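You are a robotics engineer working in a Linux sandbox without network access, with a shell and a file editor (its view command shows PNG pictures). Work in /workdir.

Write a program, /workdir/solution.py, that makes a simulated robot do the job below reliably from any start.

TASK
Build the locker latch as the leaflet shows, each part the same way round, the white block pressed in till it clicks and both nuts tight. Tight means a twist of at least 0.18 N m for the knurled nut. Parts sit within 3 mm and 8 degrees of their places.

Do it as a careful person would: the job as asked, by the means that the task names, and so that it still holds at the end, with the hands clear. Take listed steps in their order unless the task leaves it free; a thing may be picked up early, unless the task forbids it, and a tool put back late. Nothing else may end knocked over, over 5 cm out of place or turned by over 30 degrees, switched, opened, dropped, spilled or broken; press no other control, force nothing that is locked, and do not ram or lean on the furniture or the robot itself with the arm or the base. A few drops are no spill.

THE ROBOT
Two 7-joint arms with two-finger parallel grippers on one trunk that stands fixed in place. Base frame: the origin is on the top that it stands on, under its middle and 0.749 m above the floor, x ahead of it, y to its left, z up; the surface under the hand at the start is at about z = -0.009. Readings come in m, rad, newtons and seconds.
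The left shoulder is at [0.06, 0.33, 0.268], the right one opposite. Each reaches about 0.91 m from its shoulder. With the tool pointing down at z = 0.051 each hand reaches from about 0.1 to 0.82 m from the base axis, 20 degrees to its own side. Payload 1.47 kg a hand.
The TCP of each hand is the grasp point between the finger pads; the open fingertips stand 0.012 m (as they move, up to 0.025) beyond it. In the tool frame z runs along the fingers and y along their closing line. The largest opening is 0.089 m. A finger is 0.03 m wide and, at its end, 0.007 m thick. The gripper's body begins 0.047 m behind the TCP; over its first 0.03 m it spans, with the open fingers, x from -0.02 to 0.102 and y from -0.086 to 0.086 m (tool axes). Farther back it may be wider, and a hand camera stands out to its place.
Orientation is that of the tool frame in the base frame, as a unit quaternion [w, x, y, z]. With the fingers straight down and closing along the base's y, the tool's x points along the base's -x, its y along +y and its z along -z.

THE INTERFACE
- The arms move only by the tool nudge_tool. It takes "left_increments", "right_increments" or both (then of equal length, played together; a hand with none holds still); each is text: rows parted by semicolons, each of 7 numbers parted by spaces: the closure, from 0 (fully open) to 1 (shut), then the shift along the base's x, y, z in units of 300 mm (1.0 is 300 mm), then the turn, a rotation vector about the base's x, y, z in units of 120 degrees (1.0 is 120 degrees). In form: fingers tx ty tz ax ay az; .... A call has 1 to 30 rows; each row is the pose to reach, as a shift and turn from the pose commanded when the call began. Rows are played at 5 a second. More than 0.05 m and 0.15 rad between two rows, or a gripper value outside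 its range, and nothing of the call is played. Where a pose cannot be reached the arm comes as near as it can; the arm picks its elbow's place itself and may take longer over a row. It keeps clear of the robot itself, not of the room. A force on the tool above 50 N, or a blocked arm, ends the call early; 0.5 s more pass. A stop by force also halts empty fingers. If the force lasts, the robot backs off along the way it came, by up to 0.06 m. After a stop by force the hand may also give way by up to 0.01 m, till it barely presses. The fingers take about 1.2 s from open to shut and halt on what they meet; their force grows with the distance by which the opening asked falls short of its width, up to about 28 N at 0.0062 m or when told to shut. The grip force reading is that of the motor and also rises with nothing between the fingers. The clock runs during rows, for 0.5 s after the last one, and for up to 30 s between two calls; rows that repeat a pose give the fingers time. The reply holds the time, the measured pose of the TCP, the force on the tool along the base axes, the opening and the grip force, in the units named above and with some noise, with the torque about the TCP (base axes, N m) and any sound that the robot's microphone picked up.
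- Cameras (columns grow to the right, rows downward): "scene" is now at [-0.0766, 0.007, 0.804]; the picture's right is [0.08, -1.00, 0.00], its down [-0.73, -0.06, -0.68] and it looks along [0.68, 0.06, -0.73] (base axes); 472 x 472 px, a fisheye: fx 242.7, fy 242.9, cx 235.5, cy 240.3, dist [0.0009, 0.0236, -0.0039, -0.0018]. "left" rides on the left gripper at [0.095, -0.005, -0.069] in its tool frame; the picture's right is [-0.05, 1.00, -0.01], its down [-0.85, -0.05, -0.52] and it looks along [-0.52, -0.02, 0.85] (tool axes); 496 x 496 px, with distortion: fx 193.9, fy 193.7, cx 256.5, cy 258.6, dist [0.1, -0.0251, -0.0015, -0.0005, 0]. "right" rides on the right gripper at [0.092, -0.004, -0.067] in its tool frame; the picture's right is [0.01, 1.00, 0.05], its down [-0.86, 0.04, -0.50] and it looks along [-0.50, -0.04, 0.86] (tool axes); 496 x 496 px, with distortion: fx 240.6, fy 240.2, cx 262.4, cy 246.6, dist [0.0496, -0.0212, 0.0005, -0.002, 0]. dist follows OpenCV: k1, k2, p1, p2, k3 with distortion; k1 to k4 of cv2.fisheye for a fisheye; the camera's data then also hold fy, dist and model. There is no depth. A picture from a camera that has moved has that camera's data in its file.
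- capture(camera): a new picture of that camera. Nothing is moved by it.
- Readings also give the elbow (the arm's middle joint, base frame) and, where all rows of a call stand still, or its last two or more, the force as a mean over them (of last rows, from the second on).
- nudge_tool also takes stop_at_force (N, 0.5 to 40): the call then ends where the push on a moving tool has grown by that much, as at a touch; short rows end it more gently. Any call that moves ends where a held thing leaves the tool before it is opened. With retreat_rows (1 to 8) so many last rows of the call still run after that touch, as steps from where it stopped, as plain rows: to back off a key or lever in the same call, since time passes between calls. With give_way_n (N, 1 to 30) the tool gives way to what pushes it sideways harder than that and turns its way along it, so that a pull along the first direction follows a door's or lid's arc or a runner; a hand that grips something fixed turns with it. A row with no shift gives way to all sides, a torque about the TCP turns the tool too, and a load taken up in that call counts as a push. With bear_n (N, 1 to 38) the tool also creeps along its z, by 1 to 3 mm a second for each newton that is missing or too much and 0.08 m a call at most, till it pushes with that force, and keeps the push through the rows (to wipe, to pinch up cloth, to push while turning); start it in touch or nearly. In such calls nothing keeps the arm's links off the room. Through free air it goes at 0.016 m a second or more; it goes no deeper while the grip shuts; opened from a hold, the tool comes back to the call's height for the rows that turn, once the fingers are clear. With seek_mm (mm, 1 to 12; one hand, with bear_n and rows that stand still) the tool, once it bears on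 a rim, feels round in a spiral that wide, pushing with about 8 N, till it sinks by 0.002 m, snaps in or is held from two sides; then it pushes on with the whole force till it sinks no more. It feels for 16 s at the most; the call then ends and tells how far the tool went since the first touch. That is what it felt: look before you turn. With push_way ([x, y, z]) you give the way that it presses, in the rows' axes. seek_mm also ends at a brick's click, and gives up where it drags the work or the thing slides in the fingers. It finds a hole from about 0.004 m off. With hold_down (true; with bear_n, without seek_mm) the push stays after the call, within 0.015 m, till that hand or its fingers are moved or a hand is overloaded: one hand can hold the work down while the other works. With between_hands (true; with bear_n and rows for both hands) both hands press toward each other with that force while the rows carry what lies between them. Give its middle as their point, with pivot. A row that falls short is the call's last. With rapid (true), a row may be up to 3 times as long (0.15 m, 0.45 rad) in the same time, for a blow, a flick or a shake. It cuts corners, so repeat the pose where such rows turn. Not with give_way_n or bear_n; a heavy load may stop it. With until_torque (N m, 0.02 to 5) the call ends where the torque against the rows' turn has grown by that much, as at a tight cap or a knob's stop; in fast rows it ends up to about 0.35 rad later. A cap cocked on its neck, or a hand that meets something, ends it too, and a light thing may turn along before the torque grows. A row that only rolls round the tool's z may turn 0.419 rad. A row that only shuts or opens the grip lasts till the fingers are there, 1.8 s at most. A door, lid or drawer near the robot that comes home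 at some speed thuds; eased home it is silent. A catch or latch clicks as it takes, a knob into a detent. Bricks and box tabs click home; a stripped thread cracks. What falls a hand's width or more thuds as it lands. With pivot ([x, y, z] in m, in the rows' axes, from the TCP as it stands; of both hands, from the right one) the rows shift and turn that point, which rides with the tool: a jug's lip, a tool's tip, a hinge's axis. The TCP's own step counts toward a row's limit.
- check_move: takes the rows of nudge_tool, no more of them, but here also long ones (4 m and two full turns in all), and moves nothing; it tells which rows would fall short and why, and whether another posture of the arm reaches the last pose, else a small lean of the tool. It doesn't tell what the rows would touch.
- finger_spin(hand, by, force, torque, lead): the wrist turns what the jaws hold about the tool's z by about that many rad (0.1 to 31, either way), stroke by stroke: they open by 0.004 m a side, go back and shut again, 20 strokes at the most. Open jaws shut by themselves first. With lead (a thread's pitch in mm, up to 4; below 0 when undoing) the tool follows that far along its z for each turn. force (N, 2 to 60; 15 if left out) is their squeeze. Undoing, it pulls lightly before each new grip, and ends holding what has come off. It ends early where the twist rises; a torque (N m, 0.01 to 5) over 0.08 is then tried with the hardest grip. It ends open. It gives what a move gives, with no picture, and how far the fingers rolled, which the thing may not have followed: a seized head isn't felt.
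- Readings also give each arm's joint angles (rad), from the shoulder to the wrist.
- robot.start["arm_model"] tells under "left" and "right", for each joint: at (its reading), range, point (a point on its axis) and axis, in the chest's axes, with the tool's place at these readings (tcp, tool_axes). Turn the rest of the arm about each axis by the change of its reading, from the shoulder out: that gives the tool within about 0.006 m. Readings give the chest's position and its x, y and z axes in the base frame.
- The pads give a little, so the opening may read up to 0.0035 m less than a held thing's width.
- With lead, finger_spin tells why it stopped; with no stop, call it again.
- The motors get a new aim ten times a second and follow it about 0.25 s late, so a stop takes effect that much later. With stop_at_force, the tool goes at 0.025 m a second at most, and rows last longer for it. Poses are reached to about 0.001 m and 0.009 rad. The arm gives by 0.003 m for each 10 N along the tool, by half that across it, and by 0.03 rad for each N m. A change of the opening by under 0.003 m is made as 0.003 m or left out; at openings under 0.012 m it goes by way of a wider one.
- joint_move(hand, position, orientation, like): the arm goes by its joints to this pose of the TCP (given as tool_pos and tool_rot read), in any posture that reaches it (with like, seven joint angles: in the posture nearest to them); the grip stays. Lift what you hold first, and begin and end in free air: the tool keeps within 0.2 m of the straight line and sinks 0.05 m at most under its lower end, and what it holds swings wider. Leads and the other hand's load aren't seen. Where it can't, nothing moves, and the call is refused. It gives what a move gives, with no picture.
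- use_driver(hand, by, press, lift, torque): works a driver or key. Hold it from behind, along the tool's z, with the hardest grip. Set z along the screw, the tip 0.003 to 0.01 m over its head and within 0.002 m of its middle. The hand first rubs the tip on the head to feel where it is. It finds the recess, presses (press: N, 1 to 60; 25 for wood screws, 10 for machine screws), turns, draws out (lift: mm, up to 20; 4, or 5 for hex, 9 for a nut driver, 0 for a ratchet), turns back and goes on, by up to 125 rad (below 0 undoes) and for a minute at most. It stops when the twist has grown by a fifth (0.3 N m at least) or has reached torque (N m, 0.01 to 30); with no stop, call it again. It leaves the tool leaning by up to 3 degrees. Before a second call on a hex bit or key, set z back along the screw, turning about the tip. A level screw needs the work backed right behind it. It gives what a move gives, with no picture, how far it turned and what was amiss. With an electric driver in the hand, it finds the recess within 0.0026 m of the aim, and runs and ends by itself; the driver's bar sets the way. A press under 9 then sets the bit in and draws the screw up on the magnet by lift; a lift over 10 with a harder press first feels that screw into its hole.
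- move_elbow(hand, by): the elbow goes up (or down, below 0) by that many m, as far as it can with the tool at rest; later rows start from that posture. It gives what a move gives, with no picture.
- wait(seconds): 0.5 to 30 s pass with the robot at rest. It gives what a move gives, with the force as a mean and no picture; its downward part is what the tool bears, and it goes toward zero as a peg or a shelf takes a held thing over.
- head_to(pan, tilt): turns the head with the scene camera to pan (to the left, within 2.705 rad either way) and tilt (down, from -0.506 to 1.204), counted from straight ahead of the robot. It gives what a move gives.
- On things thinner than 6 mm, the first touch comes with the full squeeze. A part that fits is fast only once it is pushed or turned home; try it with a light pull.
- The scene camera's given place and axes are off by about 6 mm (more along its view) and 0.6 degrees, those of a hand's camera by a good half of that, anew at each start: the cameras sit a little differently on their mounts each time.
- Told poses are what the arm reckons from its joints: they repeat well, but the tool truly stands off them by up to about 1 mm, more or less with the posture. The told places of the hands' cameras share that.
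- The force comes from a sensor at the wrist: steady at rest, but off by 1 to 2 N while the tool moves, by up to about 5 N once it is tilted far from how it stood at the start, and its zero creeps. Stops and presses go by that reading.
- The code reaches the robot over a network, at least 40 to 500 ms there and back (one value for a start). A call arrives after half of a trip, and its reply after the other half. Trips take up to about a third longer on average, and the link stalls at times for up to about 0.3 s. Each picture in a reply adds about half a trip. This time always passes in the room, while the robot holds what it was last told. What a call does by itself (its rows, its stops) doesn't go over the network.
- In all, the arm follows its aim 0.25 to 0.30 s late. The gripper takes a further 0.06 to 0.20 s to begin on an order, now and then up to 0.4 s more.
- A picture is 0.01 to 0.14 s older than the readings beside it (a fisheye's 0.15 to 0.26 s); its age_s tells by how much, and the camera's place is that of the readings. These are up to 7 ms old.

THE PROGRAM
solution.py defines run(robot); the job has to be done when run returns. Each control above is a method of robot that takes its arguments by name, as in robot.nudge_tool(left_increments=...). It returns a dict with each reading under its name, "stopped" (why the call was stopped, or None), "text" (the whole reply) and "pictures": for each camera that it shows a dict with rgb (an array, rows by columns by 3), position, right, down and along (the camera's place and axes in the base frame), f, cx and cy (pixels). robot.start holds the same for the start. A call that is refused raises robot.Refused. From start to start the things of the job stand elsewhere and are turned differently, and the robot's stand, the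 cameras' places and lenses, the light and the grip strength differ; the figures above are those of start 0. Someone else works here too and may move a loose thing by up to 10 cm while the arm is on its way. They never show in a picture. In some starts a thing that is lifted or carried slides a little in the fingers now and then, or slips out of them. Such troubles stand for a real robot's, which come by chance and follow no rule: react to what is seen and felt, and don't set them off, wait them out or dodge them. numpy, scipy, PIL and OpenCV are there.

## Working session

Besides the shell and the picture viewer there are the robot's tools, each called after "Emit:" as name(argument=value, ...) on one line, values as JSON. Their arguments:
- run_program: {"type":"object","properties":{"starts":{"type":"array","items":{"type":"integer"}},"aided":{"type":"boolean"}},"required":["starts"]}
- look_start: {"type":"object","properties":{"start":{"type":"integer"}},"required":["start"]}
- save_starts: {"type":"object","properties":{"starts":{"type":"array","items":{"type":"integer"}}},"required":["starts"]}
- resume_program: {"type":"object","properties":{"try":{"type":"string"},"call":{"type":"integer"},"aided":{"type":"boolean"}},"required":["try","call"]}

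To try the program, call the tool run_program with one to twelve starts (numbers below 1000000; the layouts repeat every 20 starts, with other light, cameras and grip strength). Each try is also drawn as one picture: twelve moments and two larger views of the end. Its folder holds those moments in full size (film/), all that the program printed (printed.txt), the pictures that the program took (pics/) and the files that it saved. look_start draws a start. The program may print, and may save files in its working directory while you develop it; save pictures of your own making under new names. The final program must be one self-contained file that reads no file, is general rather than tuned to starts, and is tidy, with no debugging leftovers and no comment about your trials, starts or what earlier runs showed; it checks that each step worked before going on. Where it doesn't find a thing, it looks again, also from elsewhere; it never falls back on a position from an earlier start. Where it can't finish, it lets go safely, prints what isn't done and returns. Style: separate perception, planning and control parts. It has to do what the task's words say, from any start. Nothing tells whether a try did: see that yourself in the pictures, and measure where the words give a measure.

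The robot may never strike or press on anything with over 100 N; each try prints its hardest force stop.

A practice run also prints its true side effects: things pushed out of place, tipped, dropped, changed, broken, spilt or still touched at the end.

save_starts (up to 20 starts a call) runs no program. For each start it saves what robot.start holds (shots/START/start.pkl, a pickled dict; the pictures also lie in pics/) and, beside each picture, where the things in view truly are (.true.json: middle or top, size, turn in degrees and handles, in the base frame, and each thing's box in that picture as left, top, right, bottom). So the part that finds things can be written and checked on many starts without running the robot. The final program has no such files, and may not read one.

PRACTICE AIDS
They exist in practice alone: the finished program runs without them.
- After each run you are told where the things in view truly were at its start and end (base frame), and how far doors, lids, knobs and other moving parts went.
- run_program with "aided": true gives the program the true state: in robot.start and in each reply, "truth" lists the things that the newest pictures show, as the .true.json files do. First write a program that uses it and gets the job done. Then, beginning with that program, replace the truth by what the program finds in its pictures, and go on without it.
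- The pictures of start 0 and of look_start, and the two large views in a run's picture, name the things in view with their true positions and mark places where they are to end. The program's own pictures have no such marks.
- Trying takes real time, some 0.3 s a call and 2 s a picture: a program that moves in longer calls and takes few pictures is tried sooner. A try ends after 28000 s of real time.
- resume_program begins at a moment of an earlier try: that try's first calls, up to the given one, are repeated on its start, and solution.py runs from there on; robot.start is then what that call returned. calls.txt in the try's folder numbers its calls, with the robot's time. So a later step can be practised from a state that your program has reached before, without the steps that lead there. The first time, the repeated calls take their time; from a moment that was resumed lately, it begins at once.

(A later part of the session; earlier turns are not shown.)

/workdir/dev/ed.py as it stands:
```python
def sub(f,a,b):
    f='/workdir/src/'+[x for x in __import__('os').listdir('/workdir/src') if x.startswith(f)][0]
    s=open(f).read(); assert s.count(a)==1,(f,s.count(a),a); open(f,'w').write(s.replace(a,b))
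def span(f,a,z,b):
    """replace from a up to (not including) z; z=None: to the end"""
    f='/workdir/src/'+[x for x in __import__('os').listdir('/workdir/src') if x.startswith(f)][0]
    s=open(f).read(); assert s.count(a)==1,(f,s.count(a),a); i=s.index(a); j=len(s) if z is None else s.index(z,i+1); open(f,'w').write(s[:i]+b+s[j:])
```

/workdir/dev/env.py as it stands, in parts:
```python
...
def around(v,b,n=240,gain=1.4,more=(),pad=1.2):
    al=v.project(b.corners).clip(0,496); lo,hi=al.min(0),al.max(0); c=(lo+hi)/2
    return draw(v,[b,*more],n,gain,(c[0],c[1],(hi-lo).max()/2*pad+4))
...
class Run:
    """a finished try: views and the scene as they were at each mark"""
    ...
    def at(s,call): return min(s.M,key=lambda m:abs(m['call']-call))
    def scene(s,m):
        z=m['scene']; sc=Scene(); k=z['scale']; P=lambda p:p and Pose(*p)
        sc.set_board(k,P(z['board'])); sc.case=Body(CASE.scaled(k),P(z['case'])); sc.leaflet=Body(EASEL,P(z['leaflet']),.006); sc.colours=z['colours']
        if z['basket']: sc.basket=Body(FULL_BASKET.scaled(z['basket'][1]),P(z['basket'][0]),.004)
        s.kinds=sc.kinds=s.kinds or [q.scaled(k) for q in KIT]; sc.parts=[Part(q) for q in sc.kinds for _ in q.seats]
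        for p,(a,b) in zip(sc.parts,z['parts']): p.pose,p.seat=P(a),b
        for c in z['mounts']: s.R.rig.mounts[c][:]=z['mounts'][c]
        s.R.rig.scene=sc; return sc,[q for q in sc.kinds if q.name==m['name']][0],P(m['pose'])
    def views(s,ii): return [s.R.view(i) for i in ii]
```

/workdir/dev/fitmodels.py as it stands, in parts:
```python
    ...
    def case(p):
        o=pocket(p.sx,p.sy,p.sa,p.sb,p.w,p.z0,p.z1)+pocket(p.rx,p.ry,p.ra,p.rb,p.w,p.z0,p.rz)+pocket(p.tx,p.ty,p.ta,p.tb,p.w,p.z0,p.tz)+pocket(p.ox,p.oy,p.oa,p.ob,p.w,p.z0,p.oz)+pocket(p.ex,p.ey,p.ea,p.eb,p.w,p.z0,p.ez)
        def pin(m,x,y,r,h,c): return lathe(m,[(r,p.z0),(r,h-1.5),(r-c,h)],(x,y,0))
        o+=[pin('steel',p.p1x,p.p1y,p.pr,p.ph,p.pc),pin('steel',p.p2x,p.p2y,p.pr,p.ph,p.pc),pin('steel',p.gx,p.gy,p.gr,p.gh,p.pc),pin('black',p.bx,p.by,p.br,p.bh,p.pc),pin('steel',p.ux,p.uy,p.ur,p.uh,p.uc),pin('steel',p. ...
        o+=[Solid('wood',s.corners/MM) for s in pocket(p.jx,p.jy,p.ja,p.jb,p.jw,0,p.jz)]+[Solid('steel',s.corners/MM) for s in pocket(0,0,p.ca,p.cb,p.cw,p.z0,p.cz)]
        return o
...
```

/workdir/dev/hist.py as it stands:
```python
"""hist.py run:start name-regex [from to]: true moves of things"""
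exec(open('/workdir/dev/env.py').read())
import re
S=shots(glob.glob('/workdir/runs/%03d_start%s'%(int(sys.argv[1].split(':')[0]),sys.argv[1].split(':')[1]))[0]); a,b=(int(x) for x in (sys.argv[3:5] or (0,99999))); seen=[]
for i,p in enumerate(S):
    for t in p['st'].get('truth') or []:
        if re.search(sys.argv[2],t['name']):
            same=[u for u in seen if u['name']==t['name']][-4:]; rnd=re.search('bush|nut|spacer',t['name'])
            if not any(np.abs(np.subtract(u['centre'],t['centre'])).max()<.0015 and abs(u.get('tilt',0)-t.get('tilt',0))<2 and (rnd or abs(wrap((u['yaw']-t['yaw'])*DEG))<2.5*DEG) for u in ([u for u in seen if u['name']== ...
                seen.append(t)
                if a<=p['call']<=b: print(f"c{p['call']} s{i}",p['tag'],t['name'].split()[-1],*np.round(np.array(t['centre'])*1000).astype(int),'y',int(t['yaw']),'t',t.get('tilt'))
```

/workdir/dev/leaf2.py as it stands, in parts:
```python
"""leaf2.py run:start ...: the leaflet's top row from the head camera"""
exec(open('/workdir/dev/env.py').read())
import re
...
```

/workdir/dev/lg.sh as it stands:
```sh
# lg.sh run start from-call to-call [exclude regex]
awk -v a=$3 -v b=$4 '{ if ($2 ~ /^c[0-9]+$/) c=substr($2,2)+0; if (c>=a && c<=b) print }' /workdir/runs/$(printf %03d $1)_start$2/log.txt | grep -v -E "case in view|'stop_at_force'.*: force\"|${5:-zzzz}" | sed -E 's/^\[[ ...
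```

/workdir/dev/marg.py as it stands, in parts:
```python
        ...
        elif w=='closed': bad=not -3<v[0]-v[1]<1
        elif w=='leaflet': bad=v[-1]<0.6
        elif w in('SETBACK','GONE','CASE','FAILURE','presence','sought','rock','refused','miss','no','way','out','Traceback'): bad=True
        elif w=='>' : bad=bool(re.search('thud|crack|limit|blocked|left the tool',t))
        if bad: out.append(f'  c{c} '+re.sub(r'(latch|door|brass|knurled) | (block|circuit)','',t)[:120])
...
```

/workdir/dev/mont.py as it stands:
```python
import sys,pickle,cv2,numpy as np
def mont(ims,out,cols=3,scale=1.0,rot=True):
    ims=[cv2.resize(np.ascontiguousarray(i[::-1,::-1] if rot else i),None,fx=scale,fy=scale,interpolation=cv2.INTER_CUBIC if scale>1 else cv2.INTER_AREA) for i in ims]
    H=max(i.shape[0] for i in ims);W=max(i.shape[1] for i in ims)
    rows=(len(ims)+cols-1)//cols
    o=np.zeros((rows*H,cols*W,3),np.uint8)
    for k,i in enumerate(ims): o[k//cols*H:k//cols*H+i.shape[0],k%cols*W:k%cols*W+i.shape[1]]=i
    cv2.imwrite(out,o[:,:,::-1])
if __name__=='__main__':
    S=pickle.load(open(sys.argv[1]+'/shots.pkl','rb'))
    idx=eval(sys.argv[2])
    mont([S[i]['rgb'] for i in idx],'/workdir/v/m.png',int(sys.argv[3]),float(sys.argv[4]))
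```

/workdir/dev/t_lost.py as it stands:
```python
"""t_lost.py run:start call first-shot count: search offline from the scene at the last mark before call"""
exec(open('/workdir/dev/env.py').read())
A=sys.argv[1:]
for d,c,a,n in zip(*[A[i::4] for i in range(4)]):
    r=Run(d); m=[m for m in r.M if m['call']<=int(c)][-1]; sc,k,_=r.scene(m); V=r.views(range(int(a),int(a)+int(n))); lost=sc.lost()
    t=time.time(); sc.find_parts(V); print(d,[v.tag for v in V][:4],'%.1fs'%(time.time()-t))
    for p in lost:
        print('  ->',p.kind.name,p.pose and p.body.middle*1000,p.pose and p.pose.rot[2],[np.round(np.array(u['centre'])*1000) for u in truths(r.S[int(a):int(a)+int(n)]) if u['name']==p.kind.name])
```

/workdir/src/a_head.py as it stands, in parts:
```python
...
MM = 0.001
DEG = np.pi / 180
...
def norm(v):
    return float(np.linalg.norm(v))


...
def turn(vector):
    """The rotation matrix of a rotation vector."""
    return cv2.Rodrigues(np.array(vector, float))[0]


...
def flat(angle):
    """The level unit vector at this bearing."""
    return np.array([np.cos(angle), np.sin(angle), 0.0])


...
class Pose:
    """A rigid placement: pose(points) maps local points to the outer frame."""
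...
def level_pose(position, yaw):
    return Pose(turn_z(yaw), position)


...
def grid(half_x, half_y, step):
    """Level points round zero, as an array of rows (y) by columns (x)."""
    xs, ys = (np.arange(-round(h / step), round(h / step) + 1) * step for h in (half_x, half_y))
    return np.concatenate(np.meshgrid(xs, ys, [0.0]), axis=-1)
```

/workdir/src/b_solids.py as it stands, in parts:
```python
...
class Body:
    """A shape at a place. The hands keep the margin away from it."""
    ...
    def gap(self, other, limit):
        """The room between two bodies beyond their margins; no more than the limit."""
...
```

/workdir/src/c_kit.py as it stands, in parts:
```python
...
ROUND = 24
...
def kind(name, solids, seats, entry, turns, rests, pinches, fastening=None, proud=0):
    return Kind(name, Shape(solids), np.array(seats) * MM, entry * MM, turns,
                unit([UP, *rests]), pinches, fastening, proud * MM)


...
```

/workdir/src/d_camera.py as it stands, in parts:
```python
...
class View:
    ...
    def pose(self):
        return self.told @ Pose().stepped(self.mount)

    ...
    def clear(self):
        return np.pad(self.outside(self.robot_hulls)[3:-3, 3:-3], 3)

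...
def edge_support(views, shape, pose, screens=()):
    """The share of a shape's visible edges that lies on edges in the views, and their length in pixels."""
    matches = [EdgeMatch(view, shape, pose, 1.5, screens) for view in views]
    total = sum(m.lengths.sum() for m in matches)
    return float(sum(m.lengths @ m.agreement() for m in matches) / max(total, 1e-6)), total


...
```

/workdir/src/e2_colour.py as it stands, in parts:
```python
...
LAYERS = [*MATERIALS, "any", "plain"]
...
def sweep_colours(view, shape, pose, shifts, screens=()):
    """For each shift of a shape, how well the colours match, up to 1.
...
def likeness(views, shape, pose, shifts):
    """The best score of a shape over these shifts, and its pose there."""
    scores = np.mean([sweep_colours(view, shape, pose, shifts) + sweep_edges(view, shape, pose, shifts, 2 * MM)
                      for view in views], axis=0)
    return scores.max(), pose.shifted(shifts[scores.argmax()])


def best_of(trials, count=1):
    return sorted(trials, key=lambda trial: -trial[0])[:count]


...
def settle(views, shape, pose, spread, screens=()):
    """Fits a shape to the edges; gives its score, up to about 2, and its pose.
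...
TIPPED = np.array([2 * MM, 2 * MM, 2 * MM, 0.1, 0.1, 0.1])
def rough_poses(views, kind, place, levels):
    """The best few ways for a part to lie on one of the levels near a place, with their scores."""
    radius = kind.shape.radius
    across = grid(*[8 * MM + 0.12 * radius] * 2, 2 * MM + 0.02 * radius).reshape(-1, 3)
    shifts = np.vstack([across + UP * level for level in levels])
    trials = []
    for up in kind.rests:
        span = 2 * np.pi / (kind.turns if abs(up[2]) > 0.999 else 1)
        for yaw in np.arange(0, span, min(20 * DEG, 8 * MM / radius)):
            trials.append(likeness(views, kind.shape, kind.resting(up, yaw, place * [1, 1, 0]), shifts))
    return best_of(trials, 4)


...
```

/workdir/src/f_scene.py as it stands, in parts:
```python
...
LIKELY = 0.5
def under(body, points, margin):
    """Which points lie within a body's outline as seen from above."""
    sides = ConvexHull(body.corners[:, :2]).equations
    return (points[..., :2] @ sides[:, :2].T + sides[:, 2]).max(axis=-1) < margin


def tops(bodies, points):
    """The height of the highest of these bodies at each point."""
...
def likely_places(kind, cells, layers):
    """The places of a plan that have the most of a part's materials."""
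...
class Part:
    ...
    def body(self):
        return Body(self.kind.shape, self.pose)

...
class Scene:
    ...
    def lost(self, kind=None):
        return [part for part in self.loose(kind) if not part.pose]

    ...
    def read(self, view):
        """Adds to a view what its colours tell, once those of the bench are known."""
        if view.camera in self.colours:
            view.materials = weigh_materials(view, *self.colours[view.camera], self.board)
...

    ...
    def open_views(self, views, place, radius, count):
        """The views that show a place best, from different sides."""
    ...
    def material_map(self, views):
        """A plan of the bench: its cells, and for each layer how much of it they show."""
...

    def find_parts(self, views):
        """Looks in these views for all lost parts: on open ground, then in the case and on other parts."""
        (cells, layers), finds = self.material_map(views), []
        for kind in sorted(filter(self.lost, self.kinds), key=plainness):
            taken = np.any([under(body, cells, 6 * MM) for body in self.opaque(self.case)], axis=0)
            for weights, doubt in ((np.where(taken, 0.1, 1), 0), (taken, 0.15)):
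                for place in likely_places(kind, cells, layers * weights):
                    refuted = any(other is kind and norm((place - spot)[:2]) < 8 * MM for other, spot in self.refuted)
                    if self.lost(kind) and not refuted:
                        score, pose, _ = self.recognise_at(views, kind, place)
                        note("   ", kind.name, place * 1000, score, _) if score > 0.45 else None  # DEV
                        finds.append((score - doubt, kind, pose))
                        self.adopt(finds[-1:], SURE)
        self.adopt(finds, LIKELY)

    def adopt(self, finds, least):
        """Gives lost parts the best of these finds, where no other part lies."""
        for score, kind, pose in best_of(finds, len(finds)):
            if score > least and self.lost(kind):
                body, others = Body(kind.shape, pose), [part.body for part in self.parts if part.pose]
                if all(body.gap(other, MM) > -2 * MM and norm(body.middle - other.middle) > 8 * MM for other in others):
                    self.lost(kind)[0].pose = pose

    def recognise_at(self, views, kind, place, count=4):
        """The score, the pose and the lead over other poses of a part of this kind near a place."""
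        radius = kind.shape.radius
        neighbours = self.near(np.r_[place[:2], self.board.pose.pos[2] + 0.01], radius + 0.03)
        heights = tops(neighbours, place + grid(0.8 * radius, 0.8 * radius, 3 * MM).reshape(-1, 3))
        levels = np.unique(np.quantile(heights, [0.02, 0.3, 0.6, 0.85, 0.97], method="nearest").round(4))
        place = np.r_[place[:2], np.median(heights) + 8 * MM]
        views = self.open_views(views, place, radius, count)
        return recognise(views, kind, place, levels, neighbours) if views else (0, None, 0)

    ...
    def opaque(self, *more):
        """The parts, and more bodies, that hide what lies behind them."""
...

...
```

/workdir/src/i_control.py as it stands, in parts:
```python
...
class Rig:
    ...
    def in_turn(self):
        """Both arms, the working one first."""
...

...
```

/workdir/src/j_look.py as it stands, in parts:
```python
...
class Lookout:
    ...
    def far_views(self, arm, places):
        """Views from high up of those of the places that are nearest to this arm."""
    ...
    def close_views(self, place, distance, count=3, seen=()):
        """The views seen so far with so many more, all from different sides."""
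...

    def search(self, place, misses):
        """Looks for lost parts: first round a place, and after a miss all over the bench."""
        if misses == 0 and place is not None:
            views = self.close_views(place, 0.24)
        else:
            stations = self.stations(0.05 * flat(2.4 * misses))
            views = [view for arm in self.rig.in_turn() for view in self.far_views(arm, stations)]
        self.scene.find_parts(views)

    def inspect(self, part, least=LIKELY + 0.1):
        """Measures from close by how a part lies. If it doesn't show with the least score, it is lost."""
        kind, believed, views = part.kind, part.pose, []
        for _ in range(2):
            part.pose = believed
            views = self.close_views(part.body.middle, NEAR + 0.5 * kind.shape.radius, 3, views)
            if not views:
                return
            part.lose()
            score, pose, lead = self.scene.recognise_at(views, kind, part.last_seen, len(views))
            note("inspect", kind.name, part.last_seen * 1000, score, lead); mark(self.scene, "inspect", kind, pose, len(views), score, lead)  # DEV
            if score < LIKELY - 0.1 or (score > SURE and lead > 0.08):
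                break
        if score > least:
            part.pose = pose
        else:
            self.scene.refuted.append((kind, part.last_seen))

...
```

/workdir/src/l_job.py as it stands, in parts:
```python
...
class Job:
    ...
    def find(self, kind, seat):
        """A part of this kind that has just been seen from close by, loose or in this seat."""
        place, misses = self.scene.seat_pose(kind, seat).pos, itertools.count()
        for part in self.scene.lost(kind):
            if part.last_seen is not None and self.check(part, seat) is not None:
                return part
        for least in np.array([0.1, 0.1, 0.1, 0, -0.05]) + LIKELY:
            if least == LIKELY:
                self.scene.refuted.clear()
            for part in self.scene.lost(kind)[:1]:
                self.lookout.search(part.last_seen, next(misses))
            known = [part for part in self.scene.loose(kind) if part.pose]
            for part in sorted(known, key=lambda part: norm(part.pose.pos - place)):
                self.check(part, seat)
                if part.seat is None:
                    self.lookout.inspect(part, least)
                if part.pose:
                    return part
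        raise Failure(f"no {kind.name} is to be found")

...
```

View /workdir/v/a.png

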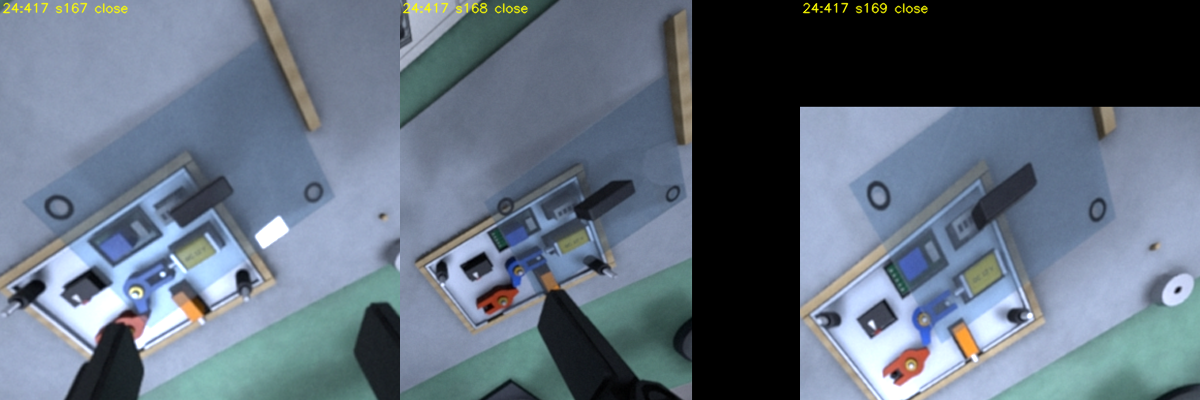

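```bash
cd /workdir && export OMP_NUM_THREADS=1 OPENBLAS_NUM_THREADS=1; cat > /tmp/t.py <<'E'
exec(open('/workdir/dev/env.py').read())
r=Run('24:417'); sc,k,_=r.scene(r.at(841)); T=np.array([.328,.030,.035])
for ii in (range(167,170),range(170,185)):
    V=r.views(ii); cells,layers=sc.material_map(V); taken=np.any([under(b,cells,6*MM) for b in sc.opaque(sc.case)],axis=0)
    for w in (np.where(taken,.1,1),taken,1): print(np.round(likely_places(k,cells,layers*w)*1000).tolist())
    W=sc.open_views(V,T,k.shape.radius,4); print('views',[v.i for v in W])
    t=time.time(); s,p,l=sc.recognise_at(V,k,T); print(s,p(k.shape.middle),p.yaw/DEG,p.rot[2],time.time()-t)
    best=best_of(settle(W,k.shape,Pose(pos=T)@Pose(turn(flat(a*DEG)*12*DEG))@level_pose([0,0,0],76*DEG)@Pose(pos=-k.shape.middle),TIPPED) for a in range(0,360,20))[0]; p=best[1]
    print('true',best[0],p(k.shape.middle),p.rot[2],edge_support(W,k.shape,p),[sweep_colours(v,k.shape,p,np.zeros((1,3))) for v in W],likeness(W[:2],k.shape,p,np.zeros((1,3)))[0])
    if ii[0]==167:
        ims=[around(v,Body(k.shape,p),330) for v in W[:2]]+[cv2.resize(np.repeat(np.uint8(W[0].materials[LAYERS.index(n)].astype(int)+100)[...,None],3,2),(330,330)) for n in('glass','black')]
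        mont(ims,'/workdir/v/a.png',4,1,False)
E
python3 /tmp/t.py
```

```text
[[321.0, -7.0, 17.0], [444.0, 488.0, 6.0], [-1.0, 268.0, 6.0], [142.0, 360.0, 6.0], [30.0, 54.0, 6.0]]
[[319.0, 73.0, 17.0]]
[[321.0, 5.0, 17.0], [444.0, 488.0, 6.0], [-1.0, 268.0, 6.0], [142.0, 360.0, 6.0], [27.0, 55.0, 6.0]]
views [167, 168, 169]
1.0675763096362214 [0.33 0.03 0.03] 75.99513111621006 [0.21 0.03 0.98] 3.30759334564209
true 1.0679091782134424 [0.33 0.03 0.03] [0.21 0.03 0.98] (0.6585584779368864, np.float64(2878.3026964429787)) [array([0.5]), array([0.53]), array([0.49])] 1.0755497125902993
[[321.0, -7.0, 17.0], [670.0, 489.0, 6.0], [434.0, 509.0, 6.0], [134.0, -295.0, 6.0], [-2.0, 263.0, 6.0]]
[[323.0, 66.0, 17.0]]
[[326.0, 13.0, 17.0], [670.0, 489.0, 6.0], [434.0, 509.0, 6.0], [134.0, -295.0, 6.0], [-2.0, 263.0, 6.0]]
views [170, 171, 184, 183]
1.1276749734420408 [0.33 0.03 0.03] 76.01687884453214 [0.21 0.03 0.98] 3.4714670181274414
true 1.1269457901966762 [0.33 0.03 0.03] [0.21 0.03 0.98] (0.7188252593179784, np.float64(2421.934210382088)) [array([0.54]), array([0.43]), array([0.78]), array([0.39])] 1.0409506895178424
```

View /workdir/v/a.png

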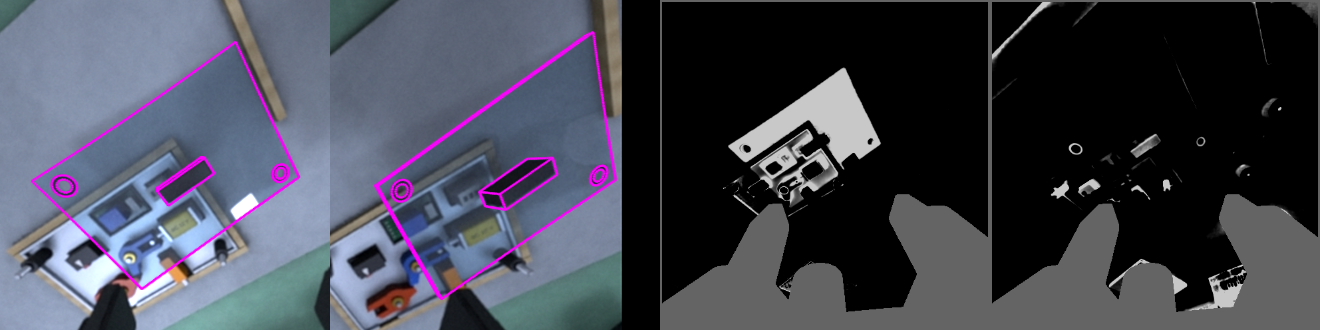

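```bash
cd /workdir && export OMP_NUM_THREADS=1 OPENBLAS_NUM_THREADS=1; python3 - <<'E'
exec(open('/workdir/dev/ed.py').read())
sub('e2','grid(*[8 * MM + 0.12 * radius] * 2,','grid(*[9 * MM + 4 * radius ** 2] * 2,')
E
/usr/bin/time -f %MkB python3 dev/t_lost.py 24:417 841 167 3 24:417 841 170 15 2>&1 | tail
cat > dev/t_incase.py <<'E'
"""pretend that each built-in part is lost: is it found in the views of its check?"""
exec(open('/workdir/dev/env.py').read())
LOG=[]
def note(*a): LOG.append(a)
for d in sys.argv[1:]:
    r=Run(d); out=[]; seen=set(); t=time.time()
    for m in r.M:
        if m['what']!='check' or m['values'][0]<.3: continue
        sc,k,p=r.scene(m); key=(k.name,tuple(np.round(p.pos[:2]/.04)))
        if key in seen or len(sc.lost())!=1: continue
        seen.add(key); part=sc.lost()[0]; LOG.clear(); sc.find_parts(r.views(m['shots']))
        e=part.pose and norm(part.body.middle-p(k.shape.middle))
        if not e or e>5*MM: out.append(f"{k.name} c{m['call']} {e and round(e*1000)} {[(round(a[3],2),round(norm((a[2]-p.pos*1000)[:2]))) for a in LOG]}")
    print(d,len(seen),'%.0fs'%(time.time()-t),*out,sep='\n   ' if out else ' ')
E
(python3 dev/t_incase.py 24:402 24:408 24:409 > /tmp/a.txt 2>&1 &  python3 dev/t_incase.py 24:410 24:411 24:414 > /tmp/b.txt 2>&1; wait); cat /tmp/a.txt /tmp/b.txt | sed 's/np.float64//g'
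```

```text
bash: line 435: /usr/bin/time: No such file or directory
24:402
   14
   79s
   brass bush c429 84 [((0.7), 37), ((1.02), 76)]
   latch pawl c474 None [((1.12), 11), ((1.12), 11)]
   latch claw c570 None [((1.31), 8), ((1.31), 8)]
   latch cover c776 None [((0.6), 11)]
   knurled nut c817 None []
   knurled nut c887 None []
24:408
   14
   80s
   terminal block c543 117 [((0.99), 111)]
   solenoid c677 262 [((0.9), 269)]
   latch pawl c791 None [((1.29), 6), ((1.29), 6)]
   latch claw c878 None [((1.33), 7), ((1.33), 7)]
   latch cover c1043 None [((0.79), 25)]
   knurled nut c1078 None [((0.51), 100), ((0.48), 2)]
24:409
   14
   82s
   latch pawl c535 None [((1.3), 5), ((1.3), 5)]
   latch claw c612 None [((1.34), 8), ((1.34), 8)]
   knurled nut c805 125 [((0.78), 128), ((0.69), 2), ((0.78), 128)]
24:410
   13
   75s
   latch pawl c521 None [((1.18), 8), ((1.18), 8)]
   latch claw c743 None [((1.32), 5), ((1.32), 5)]
24:411
   14
   73s
   latch pawl c580 None [((1.29), 9), ((1.29), 9)]
   latch claw c670 None [((1.28), 8), ((1.28), 8)]
   latch cover c827 None [((0.68), 4)]
   knurled nut c863 None []
   knurled nut c902 None [((0.48), 2)]
24:414
   14
   78s
   brass bush c531 84 [((0.53), 101), ((0.99), 76)]
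   latch pawl c572 None [((1.29), 8), ((1.29), 8)]
   latch claw c670 None [((1.33), 7), ((1.33), 7)]
```

```bash
cd /workdir && export OMP_NUM_THREADS=1 OPENBLAS_NUM_THREADS=1; python3 dev/t_lost.py 24:417 841 167 3 24:417 841 170 15 2>&1 | tail -6; cat > /tmp/t.py <<'E'
exec(open('/workdir/dev/env.py').read())
ims=[]
for d,c in (('24:402',776),('24:408',1043),('24:411',827),('24:402',817),('24:402',887),('24:411',863)):
    r=Run(d); m=[m for m in r.M if m['call']==c and m['what']=='check'][0]; sc,k,P=r.scene(m); T=P(k.shape.middle)
    V=r.views(m['shots']); cells,layers=sc.material_map(V); taken=np.any([under(b,cells,6*MM) for b in sc.opaque(sc.case)],axis=0)
    pl=likely_places(k,cells,layers*taken); D=np.linalg.norm((pl-T)[:,:2],axis=1)
    s,p,l=sc.recognise_at(V,k,pl[D.argmin()]); print(d,k.name,'check %.2f'%m['values'][0],'rank',D.argmin(),len(D),'%.0f'%(D.min()*1000),'score %.2f'%s,(p(k.shape.middle)-T)*1000,p.rot[2],'col',np.ravel([sweep_colours(v,k.shape,P,np.zeros((1,3))) for v in V]),'like %.2f'%likeness(V,k.shape,P,np.zeros((1,3)))[0],'gap %.1f'%(1000*min(Body(k.shape,p).gap(q.body,MM) for q in sc.parts if q.pose)))
    ims.append(around(V[0],Body(k.shape,p),220,pad=1.2 if k.is_cover else 2.5))
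mont(ims,'/workdir/v/a.png',6,1,False)
E
python3 /tmp/t.py
```

```text
    latch cover [321.06  -7.3   17.03] 1.0670634756697905 0.6395336654812189
24:417 ['close', 'close', 'close'] 7.9s
  -> latch cover [327.37  29.85  34.82] [0.21 0.03 0.98] [array([328.,  30.,  35.])]
    latch cover [321.06  -7.3   17.03] 1.2164323795434946 0.7234550902084078
24:417 ['survey', 'survey', 'survey', 'survey'] 7.9s
  -> latch cover [327.29  29.65  34.12] [0.21 0.03 0.98] [array([328.,  30.,  35.])]
24:402 latch cover check 0.82 rank 0 1 12 score 0.60 [ -1.4    2.07 -19.21] [ 0. -0.  1.] col [0.11 0.35] like 0.74 gap -6.6
24:408 latch cover check 0.89 rank 0 1 25 score 0.79 [  0.75  -1.27 -19.33] [0. 0. 1.] col [0.33 0.26] like 0.79 gap -6.7
24:411 latch cover check 0.73 rank 0 1 4 score 0.68 [ 0.37 -0.21 -3.08] [0.03 0.1  0.99] col [0.39 0.15] like 0.85 gap -2.0
24:402 knurled nut check 0.60 rank 0 16 1 score 0.37 [0.2  3.93 5.64] [1. 0. 0.] col [ 0.22 -0.23] like 0.35 gap -0.0
24:402 knurled nut check 0.59 rank 4 16 2 score 0.33 [ 0.1  -0.01  0.07] [-0. -0.  1.] col [ 0.1  -0.21] like 0.51 gap -0.0
24:411 knurled nut check 0.71 rank 3 16 1 score 0.44 [-0.14  0.33  0.32] [0. 0. 1.] col [-0.1   0.24] like 0.68 gap -0.4
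```

View /workdir/v/a.png

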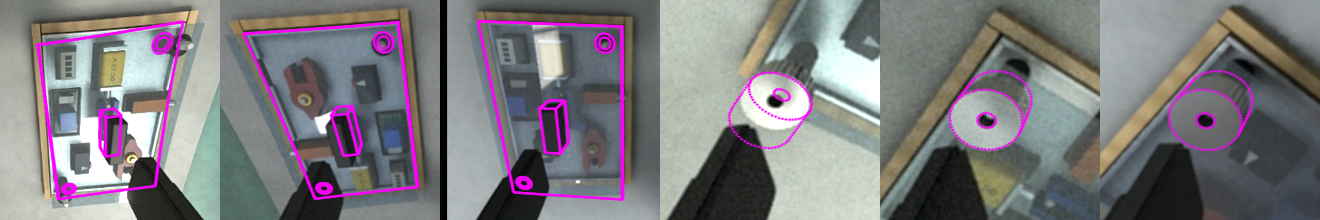

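```bash
cd /workdir && export OMP_NUM_THREADS=1 OPENBLAS_NUM_THREADS=1; python3 - <<'E'
exec(open('/workdir/dev/ed.py').read())
sub('f_','''        heights = tops(neighbours, place + grid(0.8 * radius, 0.8 * radius, 3 * MM).reshape(-1, 3))
''','''        cells = place + grid(0.8 * radius, 0.8 * radius, 3 * MM)
        heights = tops(neighbours, cells.reshape(-1, 3)).reshape(cells.shape[:2])
        heights = ndimage.maximum_filter(heights, len(cells) // 3)  # a part bridges narrow gaps
''')
sub('f_','def find_parts(self, views):','def find_parts(self, views, least=LIKELY):')
sub('f_','        self.adopt(finds, LIKELY)\n','        self.adopt(finds, least)\n')
sub('f_','''        """Gives lost parts the best of these finds, where no other part lies."""''','''        """Gives lost parts the best of these finds where no other part lies; but a lever may sit round a bush."""''')
sub('f_','''                body, others = Body(kind.shape, pose), [part.body for part in self.parts if part.pose]
''','''                body, is_lever = Body(kind.shape, pose), kind.fastening == "press"
                others = [part.body for part in self.parts if part.pose and not (is_lever and part.kind.turns == ROUND)]
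''')
span('j_','    def search(self, place, misses):','    def inspect(','''    def search(self, place, misses, least):
        """Looks for lost parts: first round a place, then by turns all over the bench and in the case."""
        if misses == 0 and place is not None:
            views = self.close_views(place, 0.24)
        elif misses == 0 or misses % 2:
            stations = self.stations(0.05 * flat(1.2 * misses))
            views = [view for arm in self.rig.in_turn() for view in self.far_views(arm, stations)]
        else:
            halves = self.scene.case.pose([(-0.045, 0, 0.02), (0.045, 0, 0.02)])
            views = [view for half in halves for view in self.close_views(half, 0.24 - 0.01 * misses)]
        self.scene.find_parts(views, least)

''')
sub('l_','np.array([0.1, 0.1, 0.1, 0, -0.05]) + LIKELY','np.array([0.1, 0.1, 0.1, 0.05, 0, -0.05, -0.05]) + LIKELY')
sub('l_','self.lookout.search(part.last_seen, next(misses))','self.lookout.search(part.last_seen, next(misses), least - 0.1)')
E
python3 /tmp/t.py | head -3;  python3 dev/t_lost.py 24:417 841 167 3 23:327 740 146 3 20:0 219 50 3 20:7 257 63 3 20:8 164 42 3 20:3 1183 213 3 | grep -e '->'
```

```text
24:402 latch cover check 0.82 rank 0 1 12 score 0.83 [ 1.01 -0.69 -0.7 ] [ 0.   -0.01  1.  ] col [0.11 0.35] like 0.74 gap 0.1
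24:408 latch cover check 0.89 rank 0 1 25 score 0.81 [ 0.89  0.13 -2.  ] [-0.01 -0.11  0.99] col [0.33 0.26] like 0.79 gap -2.9
24:411 latch cover check 0.73 rank 0 1 4 score 0.77 [-0.35 -0.32 -0.21] [ 0.   -0.01  1.  ] col [0.39 0.15] like 0.85 gap -0.3
  -> latch cover [327.36  29.85  34.81] [0.21 0.03 0.98] [array([328.,  30.,  35.])]
  -> spacer [ 374.84 -140.84   23.09] [1. 0. 0.] [array([351.,  67.,  20.]), array([ 375., -141.,   23.])]
  -> terminal block [391.2   37.07   8.13] [-0.  1. -0.] [array([392.,  37.,   8.])]
  -> terminal block [315.33 144.3   10.26] [-0.  1. -0.] [array([315., 145.,  11.])]
  -> relay circuit [271.01  79.85  19.45] [ 0. -0.  1.] [array([271.,  79.,  17.])]
  -> latch cover [ 379.18 -217.11   20.4 ] [-0.  0.  1.] [array([ 379., -217.,   21.])]
```

```bash
cd /workdir && sed -i "s/'presence','sought','rock','refused'/'presence','refused'/; s/thud|crack|limit|blocked|left the tool/thud|crack|limit|blocked/; s/bad=v\[-1\]<0.6/bad=v[-1]<0.6 and int(c)<40/" dev/marg.py && python3 dev/marg.py 24
```

```text
024_start402 [1816 c887 s169 r3682] check free 3
  c887 check nut 0.5868 0 0.6973 [ -0.36 0.11 0.06 -12.13 7.22 -16.4 ]
024_start408 [2043 c1114 s217 r3674] chec free 7
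  c192 transfer terminal free right 8.194 32.1 21.1 [ 0. -20.88 29.43] [ 0.82 -0. -0.57] [-0.57 0. -0.82]
  c207 refused joint_move it found no way there; nothing moved
  c209 refused joint_move it found no way there; nothing moved
  c211 refused joint_move it found no way there; nothing moved
  c231 transfer terminal free right 10.7 32.1 21.1 [ 0. -23.28 25.89] [-0.42 0. -0.91] [ 0.91 0. -0.42]
  c246 refused joint_move it found no way there; nothing moved
  c248 refused joint_move it found no way there; nothing moved
  c250 refused joint_move it found no way there; nothing moved
  c270 transfer terminal free right 12.17 32.1 21.1 [ 0. 20.88 29.43] [ 0.82 0. -0.57] [-0.57 0. -0.82]
  c285 refused joint_move it found no way there; nothing moved
  c287 refused joint_move it found no way there; nothing moved
  c289 refused joint_move it found no way there; nothing moved
  c309 transfer terminal free right 14.69 32.1 21.1 [ 0. -23.28 25.89] [-0.42 -0. -0.91] [ 0.91 0. -0.42]
  c324 refused joint_move it found no way there; nothing moved
024_start409 [1821 c871 s168 r3895] check free 3
  c316 inspect ejector [145.22 203.76 3.85] 1.55 0.07335
  c765 check cover 1.037 0.4999 0.6322 [ 0.1 -1.56 0.89 13.63 -4.01 0.51]
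024_start410 [1935 c1006 s177 r4217] chec free 2
  c189 inspect terminal [ 144.62 -171.69 7.96] 1.413 0.06844
  c293 inspect ejector [368.51 448.98 9.36] 1.453 0.04997
  c397 inspect bush [308.6 302.26 11.14] -0.8511 0
024_start411 [1691 c902 s176 r3353] check free 5
  c827 check cover 0.7308 0.3776 0.6128 [ 1.06 -1.07 0.5 0.59 2.01 -1.47]
024_start414 [1619 c952 s185 r2965] check free 5
  c145 transfer relay free left 6.952 25.77 14.77 [-13.73 0. 27.63] [ 0.71 0.23 -0.66] [ 0.91 0. -0.42]
  c224 inspect terminal [ 406.23 -418.16 2.52] 1.335 0.06791
  c627 inspect claw [413.26 291.46 14.13] 1.513 0.03976
  c825 case [ 2.6 0.29 -0.12 -0.9 0.83 -0.88] 0.5872
  c837 check cover 1.032 0.5218 0.64 [ 0.63 1.87 1.82 4.43 -28.63 1.18]
024_start416 [2129 c969 s178 r4078] check free 5
  c300 hover 1.43 [ 0.66 -2.96 -0.04 -0. 0. -11.17]
  c969 check nut 1.02 0 0.6346 [ 1.46 -1.22 2.4 -47.04 -12.88 -2.08]
024_start417 [1521 c1049 s227 r2466]    > free 2
  c199 transfer terminal free left 6.262 31.85 20.85 [ 0. 19.05 29.51] [ 0.91 -0. -0.42] [-0.42 0. -0.91]
  c214 refused joint_move it found no way there; nothing moved
  c216 refused joint_move it found no way there; nothing moved
  c234 transfer terminal free right 7.623 31.85 20.85 [ 0. 23.38 25.82] [-0.42 0. -0.91] [ 0.91 0. -0.42]
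  c251 SETBACK terminal it slipped out of the fingers
  c352 hover 0.5137 [-0.07 -0.45 -0.01 -0. 0. 9.4 ]
  c372 check ejector 1.197 1.2 0.8258 [ -0.01 0.34 -0.18 -3.83 5.3 -10.79]
  c386 inspect solenoid [505.19 412.26 13.23] 0.2075 0
  c731 presence ejector 0.2574
  c740 presence bush 0.1791
  c749 presence claw 0.4891
  c817 SETBACK cover it slipped out of the fingers
  c832 check cover -0.4724 0 0.4218 [0.47 1.25 0.35 8.59 9.17 0.46]
  c841 check cover -0.4108 0 0.4065 [ -0.08 1.21 -3.09 -30.26 -78.25 -3.61]
024_start419 [1518 c835 s163 r3067] check free 1
```

```bash
cd /workdir && export OMP_NUM_THREADS=1 OPENBLAS_NUM_THREADS=1; W=150 bash dev/lg.sh 24 408 185 545 'hover|at grip|closed| load |case \[|bear' | grep -v -E '^c[0-9]+ s[0-9]+ > joint' | sed 's/joint_move it found no way there; nothing moved//; s/terminal block//' | uniq -f2 | head -70; python3 dev/hist.py 24:408 terminal
```

```text
c192 s50 inspect  [285.54 -399.53 14.65] 1.442 0.1498
c192 s50 transfer  free right 8.194 32.1 21.1 [0. -20.88 29.43] [0.82 -0. -0.57] [-0.57 0. -0.82]
c193 s50 swing right False [-1.15 -0.36 0.85 2.84 0.29 0.68 2.16] [1.79 0.63 -0.5 2.87 2.3 -0.55 0.03]
c205 s52 swing right True [1.74 0.62 -0.45 2.88 2.26 -0.57 0.08] [0.71 0.28 0. 2.24 0.72 0.99 0.72]
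c207 s52 refused 
c215 s52 set down [0.1 0.4 3.02 -1.28 -2.37 -0.41] [0.6 -0.2 0.9]
c218 s52 swing right False [1.61 0.38 -0.4 2.94 2.19 -0.74 0.04] [-0.01 -0.34 0. 2.79 -0.13 0.8 2.48]
c231 s55 inspect  [285.66 -399.29 17.48] 1.515 0.2241
c231 s55 transfer  free right 10.7 32.1 21.1 [0. -23.28 25.89] [-0.42 0. -0.91] [0.91 0. -0.42]
c232 s55 swing right False [0.9 -0.67 -1.27 2.79 -0.74 0.86 -1.82] [0.58 -0.13 0. 2.94 2.17 -0.54 2.46]
c244 s57 swing right True [0.52 -0.13 0.06 2.94 2.19 -0.53 2.44] [1.28 1.37 -0.7 0.7 0.44 2.36 2.84]
c246 s57 refused 
c254 s57 set down [0. 0. 0.27 0. 0. 0. ] [0.2 0.3 1.2]
c257 s57 swing right False [0.41 -0.25 0.08 2.87 2.39 -0.6 2.12] [-0.59 -0.33 0. 2.79 0.13 0.79 -2.49]
c270 s60 inspect  [285.47 -399.02 14.65] 1.435 0.1581
c270 s60 transfer  free right 12.17 32.1 21.1 [0. 20.88 29.43] [0.82 0. -0.57] [-0.57 0. -0.82]
c271 s60 swing right False [-1.48 -0.62 1.25 2.8 0.71 0.82 1.84] [1.8 0.63 -0.5 2.88 2.3 -0.54 0.03]
c283 s62 swing right True [1.76 0.61 -0.46 2.88 2.27 -0.57 0.07] [0.71 0.28 0. 2.24 0.72 0.99 0.72]
c285 s62 refused 
c293 s62 set down [0.1 -0.1 0.82 0. 0. 0. ] [0.1 0.2 0.7]
c296 s62 swing right False [1.6 0.38 -0.37 2.94 2.19 -0.75 0.06] [-0. -0.34 0. 2.8 -0.14 0.79 2.47]
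c309 s65 inspect  [284.6 -398.58 15.2 ] 1.51 0.2283
c309 s65 transfer  free right 14.69 32.1 21.1 [0. -23.28 25.89] [-0.42 -0. -0.91] [0.91 0. -0.42]
c310 s65 swing right False [0.91 -0.67 -1.27 2.8 -0.76 0.86 -1.83] [0.59 -0.14 0. 2.95 2.17 -0.54 2.46]
c322 s67 swing right True [0.57 -0.14 0.01 2.95 2.18 -0.54 2.45] [1.28 1.36 -0.7 0.7 0.44 2.35 2.84]
c324 s67 refused 
c332 s67 set down [0. 0.4 0.05 0. 0. 0. ] [-0.6 -0.1 0.7]
c335 s67 swing right False [0.42 -0.25 0.08 2.88 2.38 -0.61 2.13] [-0.58 -0.33 0. 2.79 0.13 0.79 -2.5 ]
c348 s70 inspect  [284.69 -398.86 14.42] 1.445 0.1587
c348 s70 transfer  free right 15.76 32.1 21.1 [0. 22.11 29.42] [0.77 0. -0.64] [-0.64 0. -0.77]
c349 s70 swing right False [-1.47 -0.62 1.24 2.81 0.7 0.81 1.84] [1.74 0.48 -0.5 2.95 2.19 -0.56 0.07]
c361 s72 swing right True [1.67 0.46 -0.43 2.95 2.15 -0.59 0.11] [0.67 0.32 0. 2.21 0.75 1.05 0.66]
c363 s72 refused 
c371 s72 set down [-0.2 0.3 0.07 0.75 -0.4 -1.6 ] [0.5 0.2 0.5]
c374 s72 swing right False [1.65 0.27 -0.49 2.97 2.17 -0.73 -0.02] [-0. -0.34 0. 2.8 -0.14 0.79 2.47]
c387 s75 inspect  [284.18 -398.82 14.48] 1.513 0.2344
c387 s75 transfer  free right 13.5 32.1 21.1 [0. 22.19 18.55] [-0.17 -0. -0.98] [0.87 -0. -0.49]
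c397 s77 swing right True [0.42 -0.9 -0.88 3.11 -1.09 0.9 -1.63] [1.66 1.11 -0.7 1.26 0.09 1.9 2.51]
c399 s77 refused 
c405 s77 > nudge_tool {} {'stopped': 'stopped in row 9 (right hand): the held thing left the tool; the commanded pose is now the measured one', 'heard
c405 s77 SETBACK  it slipped out of the fingers
c435 s86 swing right False [1.28 -0.64 -1.05 2.4 -0.47 1.25 -2.15] [0.13 0.18 0. 1.9 0.08 1.18 -2.61]
c462 s93 swing left False [1.68 -1.22 -1.19 2.27 -0.92 1.62 -1.64] [0.42 0.03 0. 2.1 0.13 1.09 -2.18]
c477 s97  [95.84 -224.05 9.61] 1.718 0.3514
c490 s100 inspect  [97.35 -223.69 5.75] 1.864 0.5574
c490 s100 transfer  free right 2.848 32.1 21.1 [0. 6.23 29.43] [-0.57 -0. -0.82] [-0.57 0. -0.82]
c495 s100 drift [0.67 0.69 -0.79 0.08 -0.52 -0.5 0.52]
c506 s102 set down [-0.2 0.2 -1.29 0. 0. 0. ] [-0.5 0.2 0.7]
c518 s105 inspect  [282.19 29.36 16. ] 1.791 0.5566
c518 s105 transfer  seat right 0.889 23.47 12.47 [-0. 0. 32.74] [0. -0. -1.] [0. 0. -1.]
c534 s108 lower [0.23 -0.09 1.37 1.65 0.66 -3.39] [-0.3 -0.1 0.4]
c543 s110 check  1.752 1.227 0.8497 [0.25 0.08 1.23 5.02 12.01 2.35]
c8 s0 head block 286 -399 14 y -147 t 90
c302 s62 close block 284 -398 14 y -146 t 90
c432 s84 survey block 97 -223 6 y 119 t 0
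c512 s102 close block 283 30 17 y 120 t 0
c531 s107 above block 377 -189 38 y 102 t 0
c540 s108 close block 378 -188 22 y 103 t 0
```

```bash
cd /workdir && grep -h -A1 -E 'swing (left|right) True' runs/0{17,18,19,20,21,22,23,24}_*/log.txt | grep -v '^--' | sed -E 's/^\[[^]]*\] *//; s/ +/ /g' | paste - - | sed -E 's/joint_move.*//; s/swing //' | cut -c1-130 | head -40; grep -h 'transfer.*free' runs/02{3,4}_*/log.txt | sed -E 's/.*transfer (latch |door |brass |knurled )?([a-z]+).* free (left|right) ([0-9.]+).*/\2 \4/' | sort | awk '{a[$1]=a[$1]" "sprintf("%.1f",$2)} END{for(k in a) print k,a[k]}';  grep -h 'transfer.*seat' runs/02{3,4}_*/log.txt | sed -E 's/.*transfer (latch |door |brass |knurled )?([a-z]+).* seat (left|right) ([0-9.]+).*/\2 \4/' | sort | awk '$2>2.5{a[$1]=a[$1]" "sprintf("%.1f",$2)} END{for(k in a) print "seat",k,a[k]}'; cat dev/t_plan.py dev/t_rests.py
```

```text
right True [1.24 1.12 0.06 0.81 0.2 1.29 1.22] [ 1.23 0.32 0. 2.19 -0.45 0.65 -1.32]	> 
right True [ 0.27 0.41 1.1 2.38 -0.29 0.81 0.87] [ 1.22 0.47 0. 1.94 -0.38 0.74 -1.41]	> 
left True [ 1.74 -0.29 -0.56 2.89 2.83 -0.52 -2.24] [ 1.03 0.15 0. 2.42 -0.01 0.57 1.09]	refused 
left True [ 1.54 -0.6 -1.5 2.14 2.48 -1.15 -1.97] [ 1.03 0.15 0. 2.42 -0.01 0.57 1.09]	refused 
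left True [ 1.55 -0.59 -1.51 2.13 2.48 -1.14 -1.98] [ 1.03 0.15 0. 2.42 -0.01 0.57 1.09]	refused 
left True [ 1.55 -0.56 -1.53 2.13 2.51 -1.13 -2.02] [ 1.03 0.15 0. 2.42 -0.01 0.57 1.09]	refused 
left True [ 1.55 -0.55 -1.54 2.12 2.53 -1.12 -2.04] [ 1.03 0.15 0. 2.42 -0.01 0.57 1.09]	refused 
left True [ 1.55 -0.58 -1.52 2.13 2.49 -1.14 -2. ] [ 1.03 0.15 0. 2.42 -0.01 0.57 1.09]	refused 
left True [ 1.55 -0.55 -1.54 2.13 2.52 -1.12 -2.03] [ 1.03 0.15 0. 2.42 -0.01 0.57 1.09]	refused 
left True [ 1.55 -0.57 -1.53 2.13 2.51 -1.13 -2.02] [ 1.03 0.15 0. 2.42 -0.01 0.57 1.09]	refused 
right True [ 1.35 1.13 -0.23 0.81 0.47 1.33 1.13] [ 1.23 0.32 0. 2.19 -0.46 0.66 -1.31]	> 
left True [ 1.37 -0.18 -0.1 2.85 2.73 -0.51 -1.22] [ 0.99 0.07 0. 2.46 -0.3 0.59 1.56]	refused 
right True [ 1.74 0.62 -0.45 2.88 2.26 -0.57 0.08] [0.71 0.28 0. 2.24 0.72 0.99 0.72]	refused 
right True [ 0.52 -0.13 0.06 2.94 2.19 -0.53 2.44] [ 1.28 1.37 -0.7 0.7 0.44 2.36 2.84]	refused 
right True [ 1.76 0.61 -0.46 2.88 2.27 -0.57 0.07] [0.71 0.28 0. 2.24 0.72 0.99 0.72]	refused 
right True [ 0.57 -0.14 0.01 2.95 2.18 -0.54 2.45] [ 1.28 1.36 -0.7 0.7 0.44 2.35 2.84]	refused 
right True [ 1.67 0.46 -0.43 2.95 2.15 -0.59 0.11] [0.67 0.32 0. 2.21 0.75 1.05 0.66]	refused 
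right True [ 0.42 -0.9 -0.88 3.11 -1.09 0.9 -1.63] [ 1.66 1.11 -0.7 1.26 0.09 1.9 2.51]	refused 
right True [ 1.23 1.18 0.01 0.85 -0.71 1.79 2.37] [ 1.03 0.42 0. 2.08 -1.09 0.59 -1.19]	> 
right True [ 1.24 0.93 0.04 1.15 0.26 0.95 -1.21] [ 1.06 0.1 0. 2.49 0.48 0.41 -1.19]	> 
left True [ 1.88 0.24 -0.53 2.55 2.67 0.63 -2.79] [ 0.92 0.35 0. 2.16 -0.68 1.02 -0.7 ]	> 
right True [ 1.42 0.66 -0.61 1.76 0.48 0.88 -2.01] [ 1.14 0.59 0. 1.72 -0. 0.83 0.14]	> 
left True [ 0.49 0.91 0.48 2.88 -0.43 -1.43 -0.65] [-0.12 0.23 0.7 2.49 -1.29 0.15 -1.87]	refused 
spacer  1.1 1.3 2.8 2.9
terminal  0.7 10.7 12.2 13.5 14.7 15.8 2.3 2.6 2.8 2.9 2.9 2.9 3.0 3.2 3.3 3.4 3.4 3.5 3.5 3.8 4.2 4.9 6.3 7.4 7.6 8.2
solenoid  2.3
relay  7.0
nut  0.7 0.8 0.8 1.2 1.3 1.4 3.2
ejector  1.3 1.4 1.7 2.0 2.0 2.0 2.4 3.7
bush  1.4 1.5 2.8 3.6 4.0
claw  2.3 2.7
seat spacer  2.8 2.8 2.8 2.8 3.0 3.1 3.5 3.8 3.8 4.5
seat pawl  3.3
seat ejector  3.2 3.4 4.1 4.1 4.1
seat bush  2.6 2.6 2.7 2.8 2.8 3.0 7.2
seat sensor  3.1
"""t_plan.py run:start ... : plans every part of the first marked scene"""
exec(open('/workdir/dev/env.py').read())
cv2.setNumThreads(1)
def note(*a): pass
def tl(t): return '%d/%d/%d'%(heading_of(t)/DEG,np.arcsin(t.rot[2,0])/DEG,np.arcsin(t.rot[2,1])/DEG)
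def job_for(d):
    if ':' in d:
        r=Run(d); m=r.M[0]; sc,k,p=r.scene(m); n=int(d.split(':')[1])%20
        if p: sc.lost(k)[0].pose=p
    else:
        n=int(d); f=f'/workdir/dev/sc{n}b.pkl'
        if not os.path.exists(f):
            V,k,C,T=calibrated(n)
            sc=Scene(); sc.locate(C); sc.find_leaflet(V[:1],(.2,.06),6*MM,.03); sc.measure(V,k,C); sc.find_leaflet(V[1:],(.02,.02),4*MM,.006)
            for v in V: sc.read(v)
            sc.find_basket(V); sc.find_parts(V[1:]); pickle.dump(sc,open(f,'wb'))
        sc=pickle.load(open(f,'rb'))
    R=FakeRobot(n); job=Job(R); job.scene.__dict__.update(sc.__dict__)
    for a in job.rig.arms: a.choose_rest(); R.put(a.hand,a.linkage.best_posture(a.rest)[1])
    job.rig.state.update(R.st); return job,R
def dry(job,R,part,seat):
    sc=job.scene; q=part.kind; line=''; bad=False
    for step in range(4):
        t=time.time()
        try: m,direct=job.plan(part,seat)
        except Setback: return line+' NONE %.0fs'%(time.time()-t),True
        line+=' [%s %s c%.1f w%.0f+%.0f %s>%s %.0fs'%('seat' if direct else 'FREE',m.hand[0],m.cost,m.width*1000,(m.opening-m.width)*1000,tl(m.pick@m.hold),tl(m.place@m.hold),time.time()-t); jm=R.jm
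        bad|=not direct or m.cost>2.5 or time.time()-t>8
        try:
            if not job.fitter.reach_for(m): line+=' NOWAY]'; bad=True; continue
            arm=job.rig.arm; arm.glide(m.pick@m.hold); arm.set_opening(m.width); arm.load=Body(q.shape,m.hold.inv()); part.pose=None; arm.glide(backed_off(arm.tool))
            arm.travel(job.fitter.tool_for(m.place,q.entry+.012-q.drop if direct else HOVER),[m.place@m.hold]); arm.glide(m.place@m.hold)
        except Setback as e: line+=' CARRY '+str(e); bad=True
        line+='%s %.0fs]'%(' swings %d'%(R.jm-jm) if R.jm>jm else '',time.time()-t)
        job.fitter.let_go()
        if direct: break
        up=max(q.rests,key=lambda r:r@m.place.rot[2]); part.pose=q.resting(up,m.place.yaw,np.r_[m.place(q.shape.middle)[:2],sc.board.pose.pos[2]])
    return line,bad
if __name__=='__main__' and 'LIB' not in globals():
  for d in sys.argv[1:]:
    job,R=job_for(d); sc=job.scene
    for q in sc.kinds:
        for seat in range(len(q.seats)):
            part=sc.loose(q)[0]
            if not part.pose: print(d,q.name,'LOST')
            else:
                at=part.body.middle*1000; line,bad=dry(job,R,part,seat)
                if bad: print(d,q.name,at.round()[:2],line,flush=True)
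            part.pose,part.seat=sc.seat_pose(q,seat),seat
LIB=1
exec(open('/workdir/dev/t_plan.py').read())
job,R=job_for('20:8'); sc=job.scene; half=int(sys.argv[1]); rng=np.random.default_rng(half)
for i,q in enumerate(sc.kinds):
    part=sc.loose(q)[0]
    if i%2==half:
        spot=job.planner(part).free_spots()[-1:]
        for up in q.rests[1:]:
            job.tried=[]; part.pose=q.resting(up,rng.uniform(0,6),spot[0]); line,bad=dry(job,R,part,0); print(q.name,up.round(1),line.replace('w','').replace('+11',''),flush=True)
    for seat,part in enumerate(sc.loose(q)): part.pose,part.seat=sc.seat_pose(q,seat),seat
```

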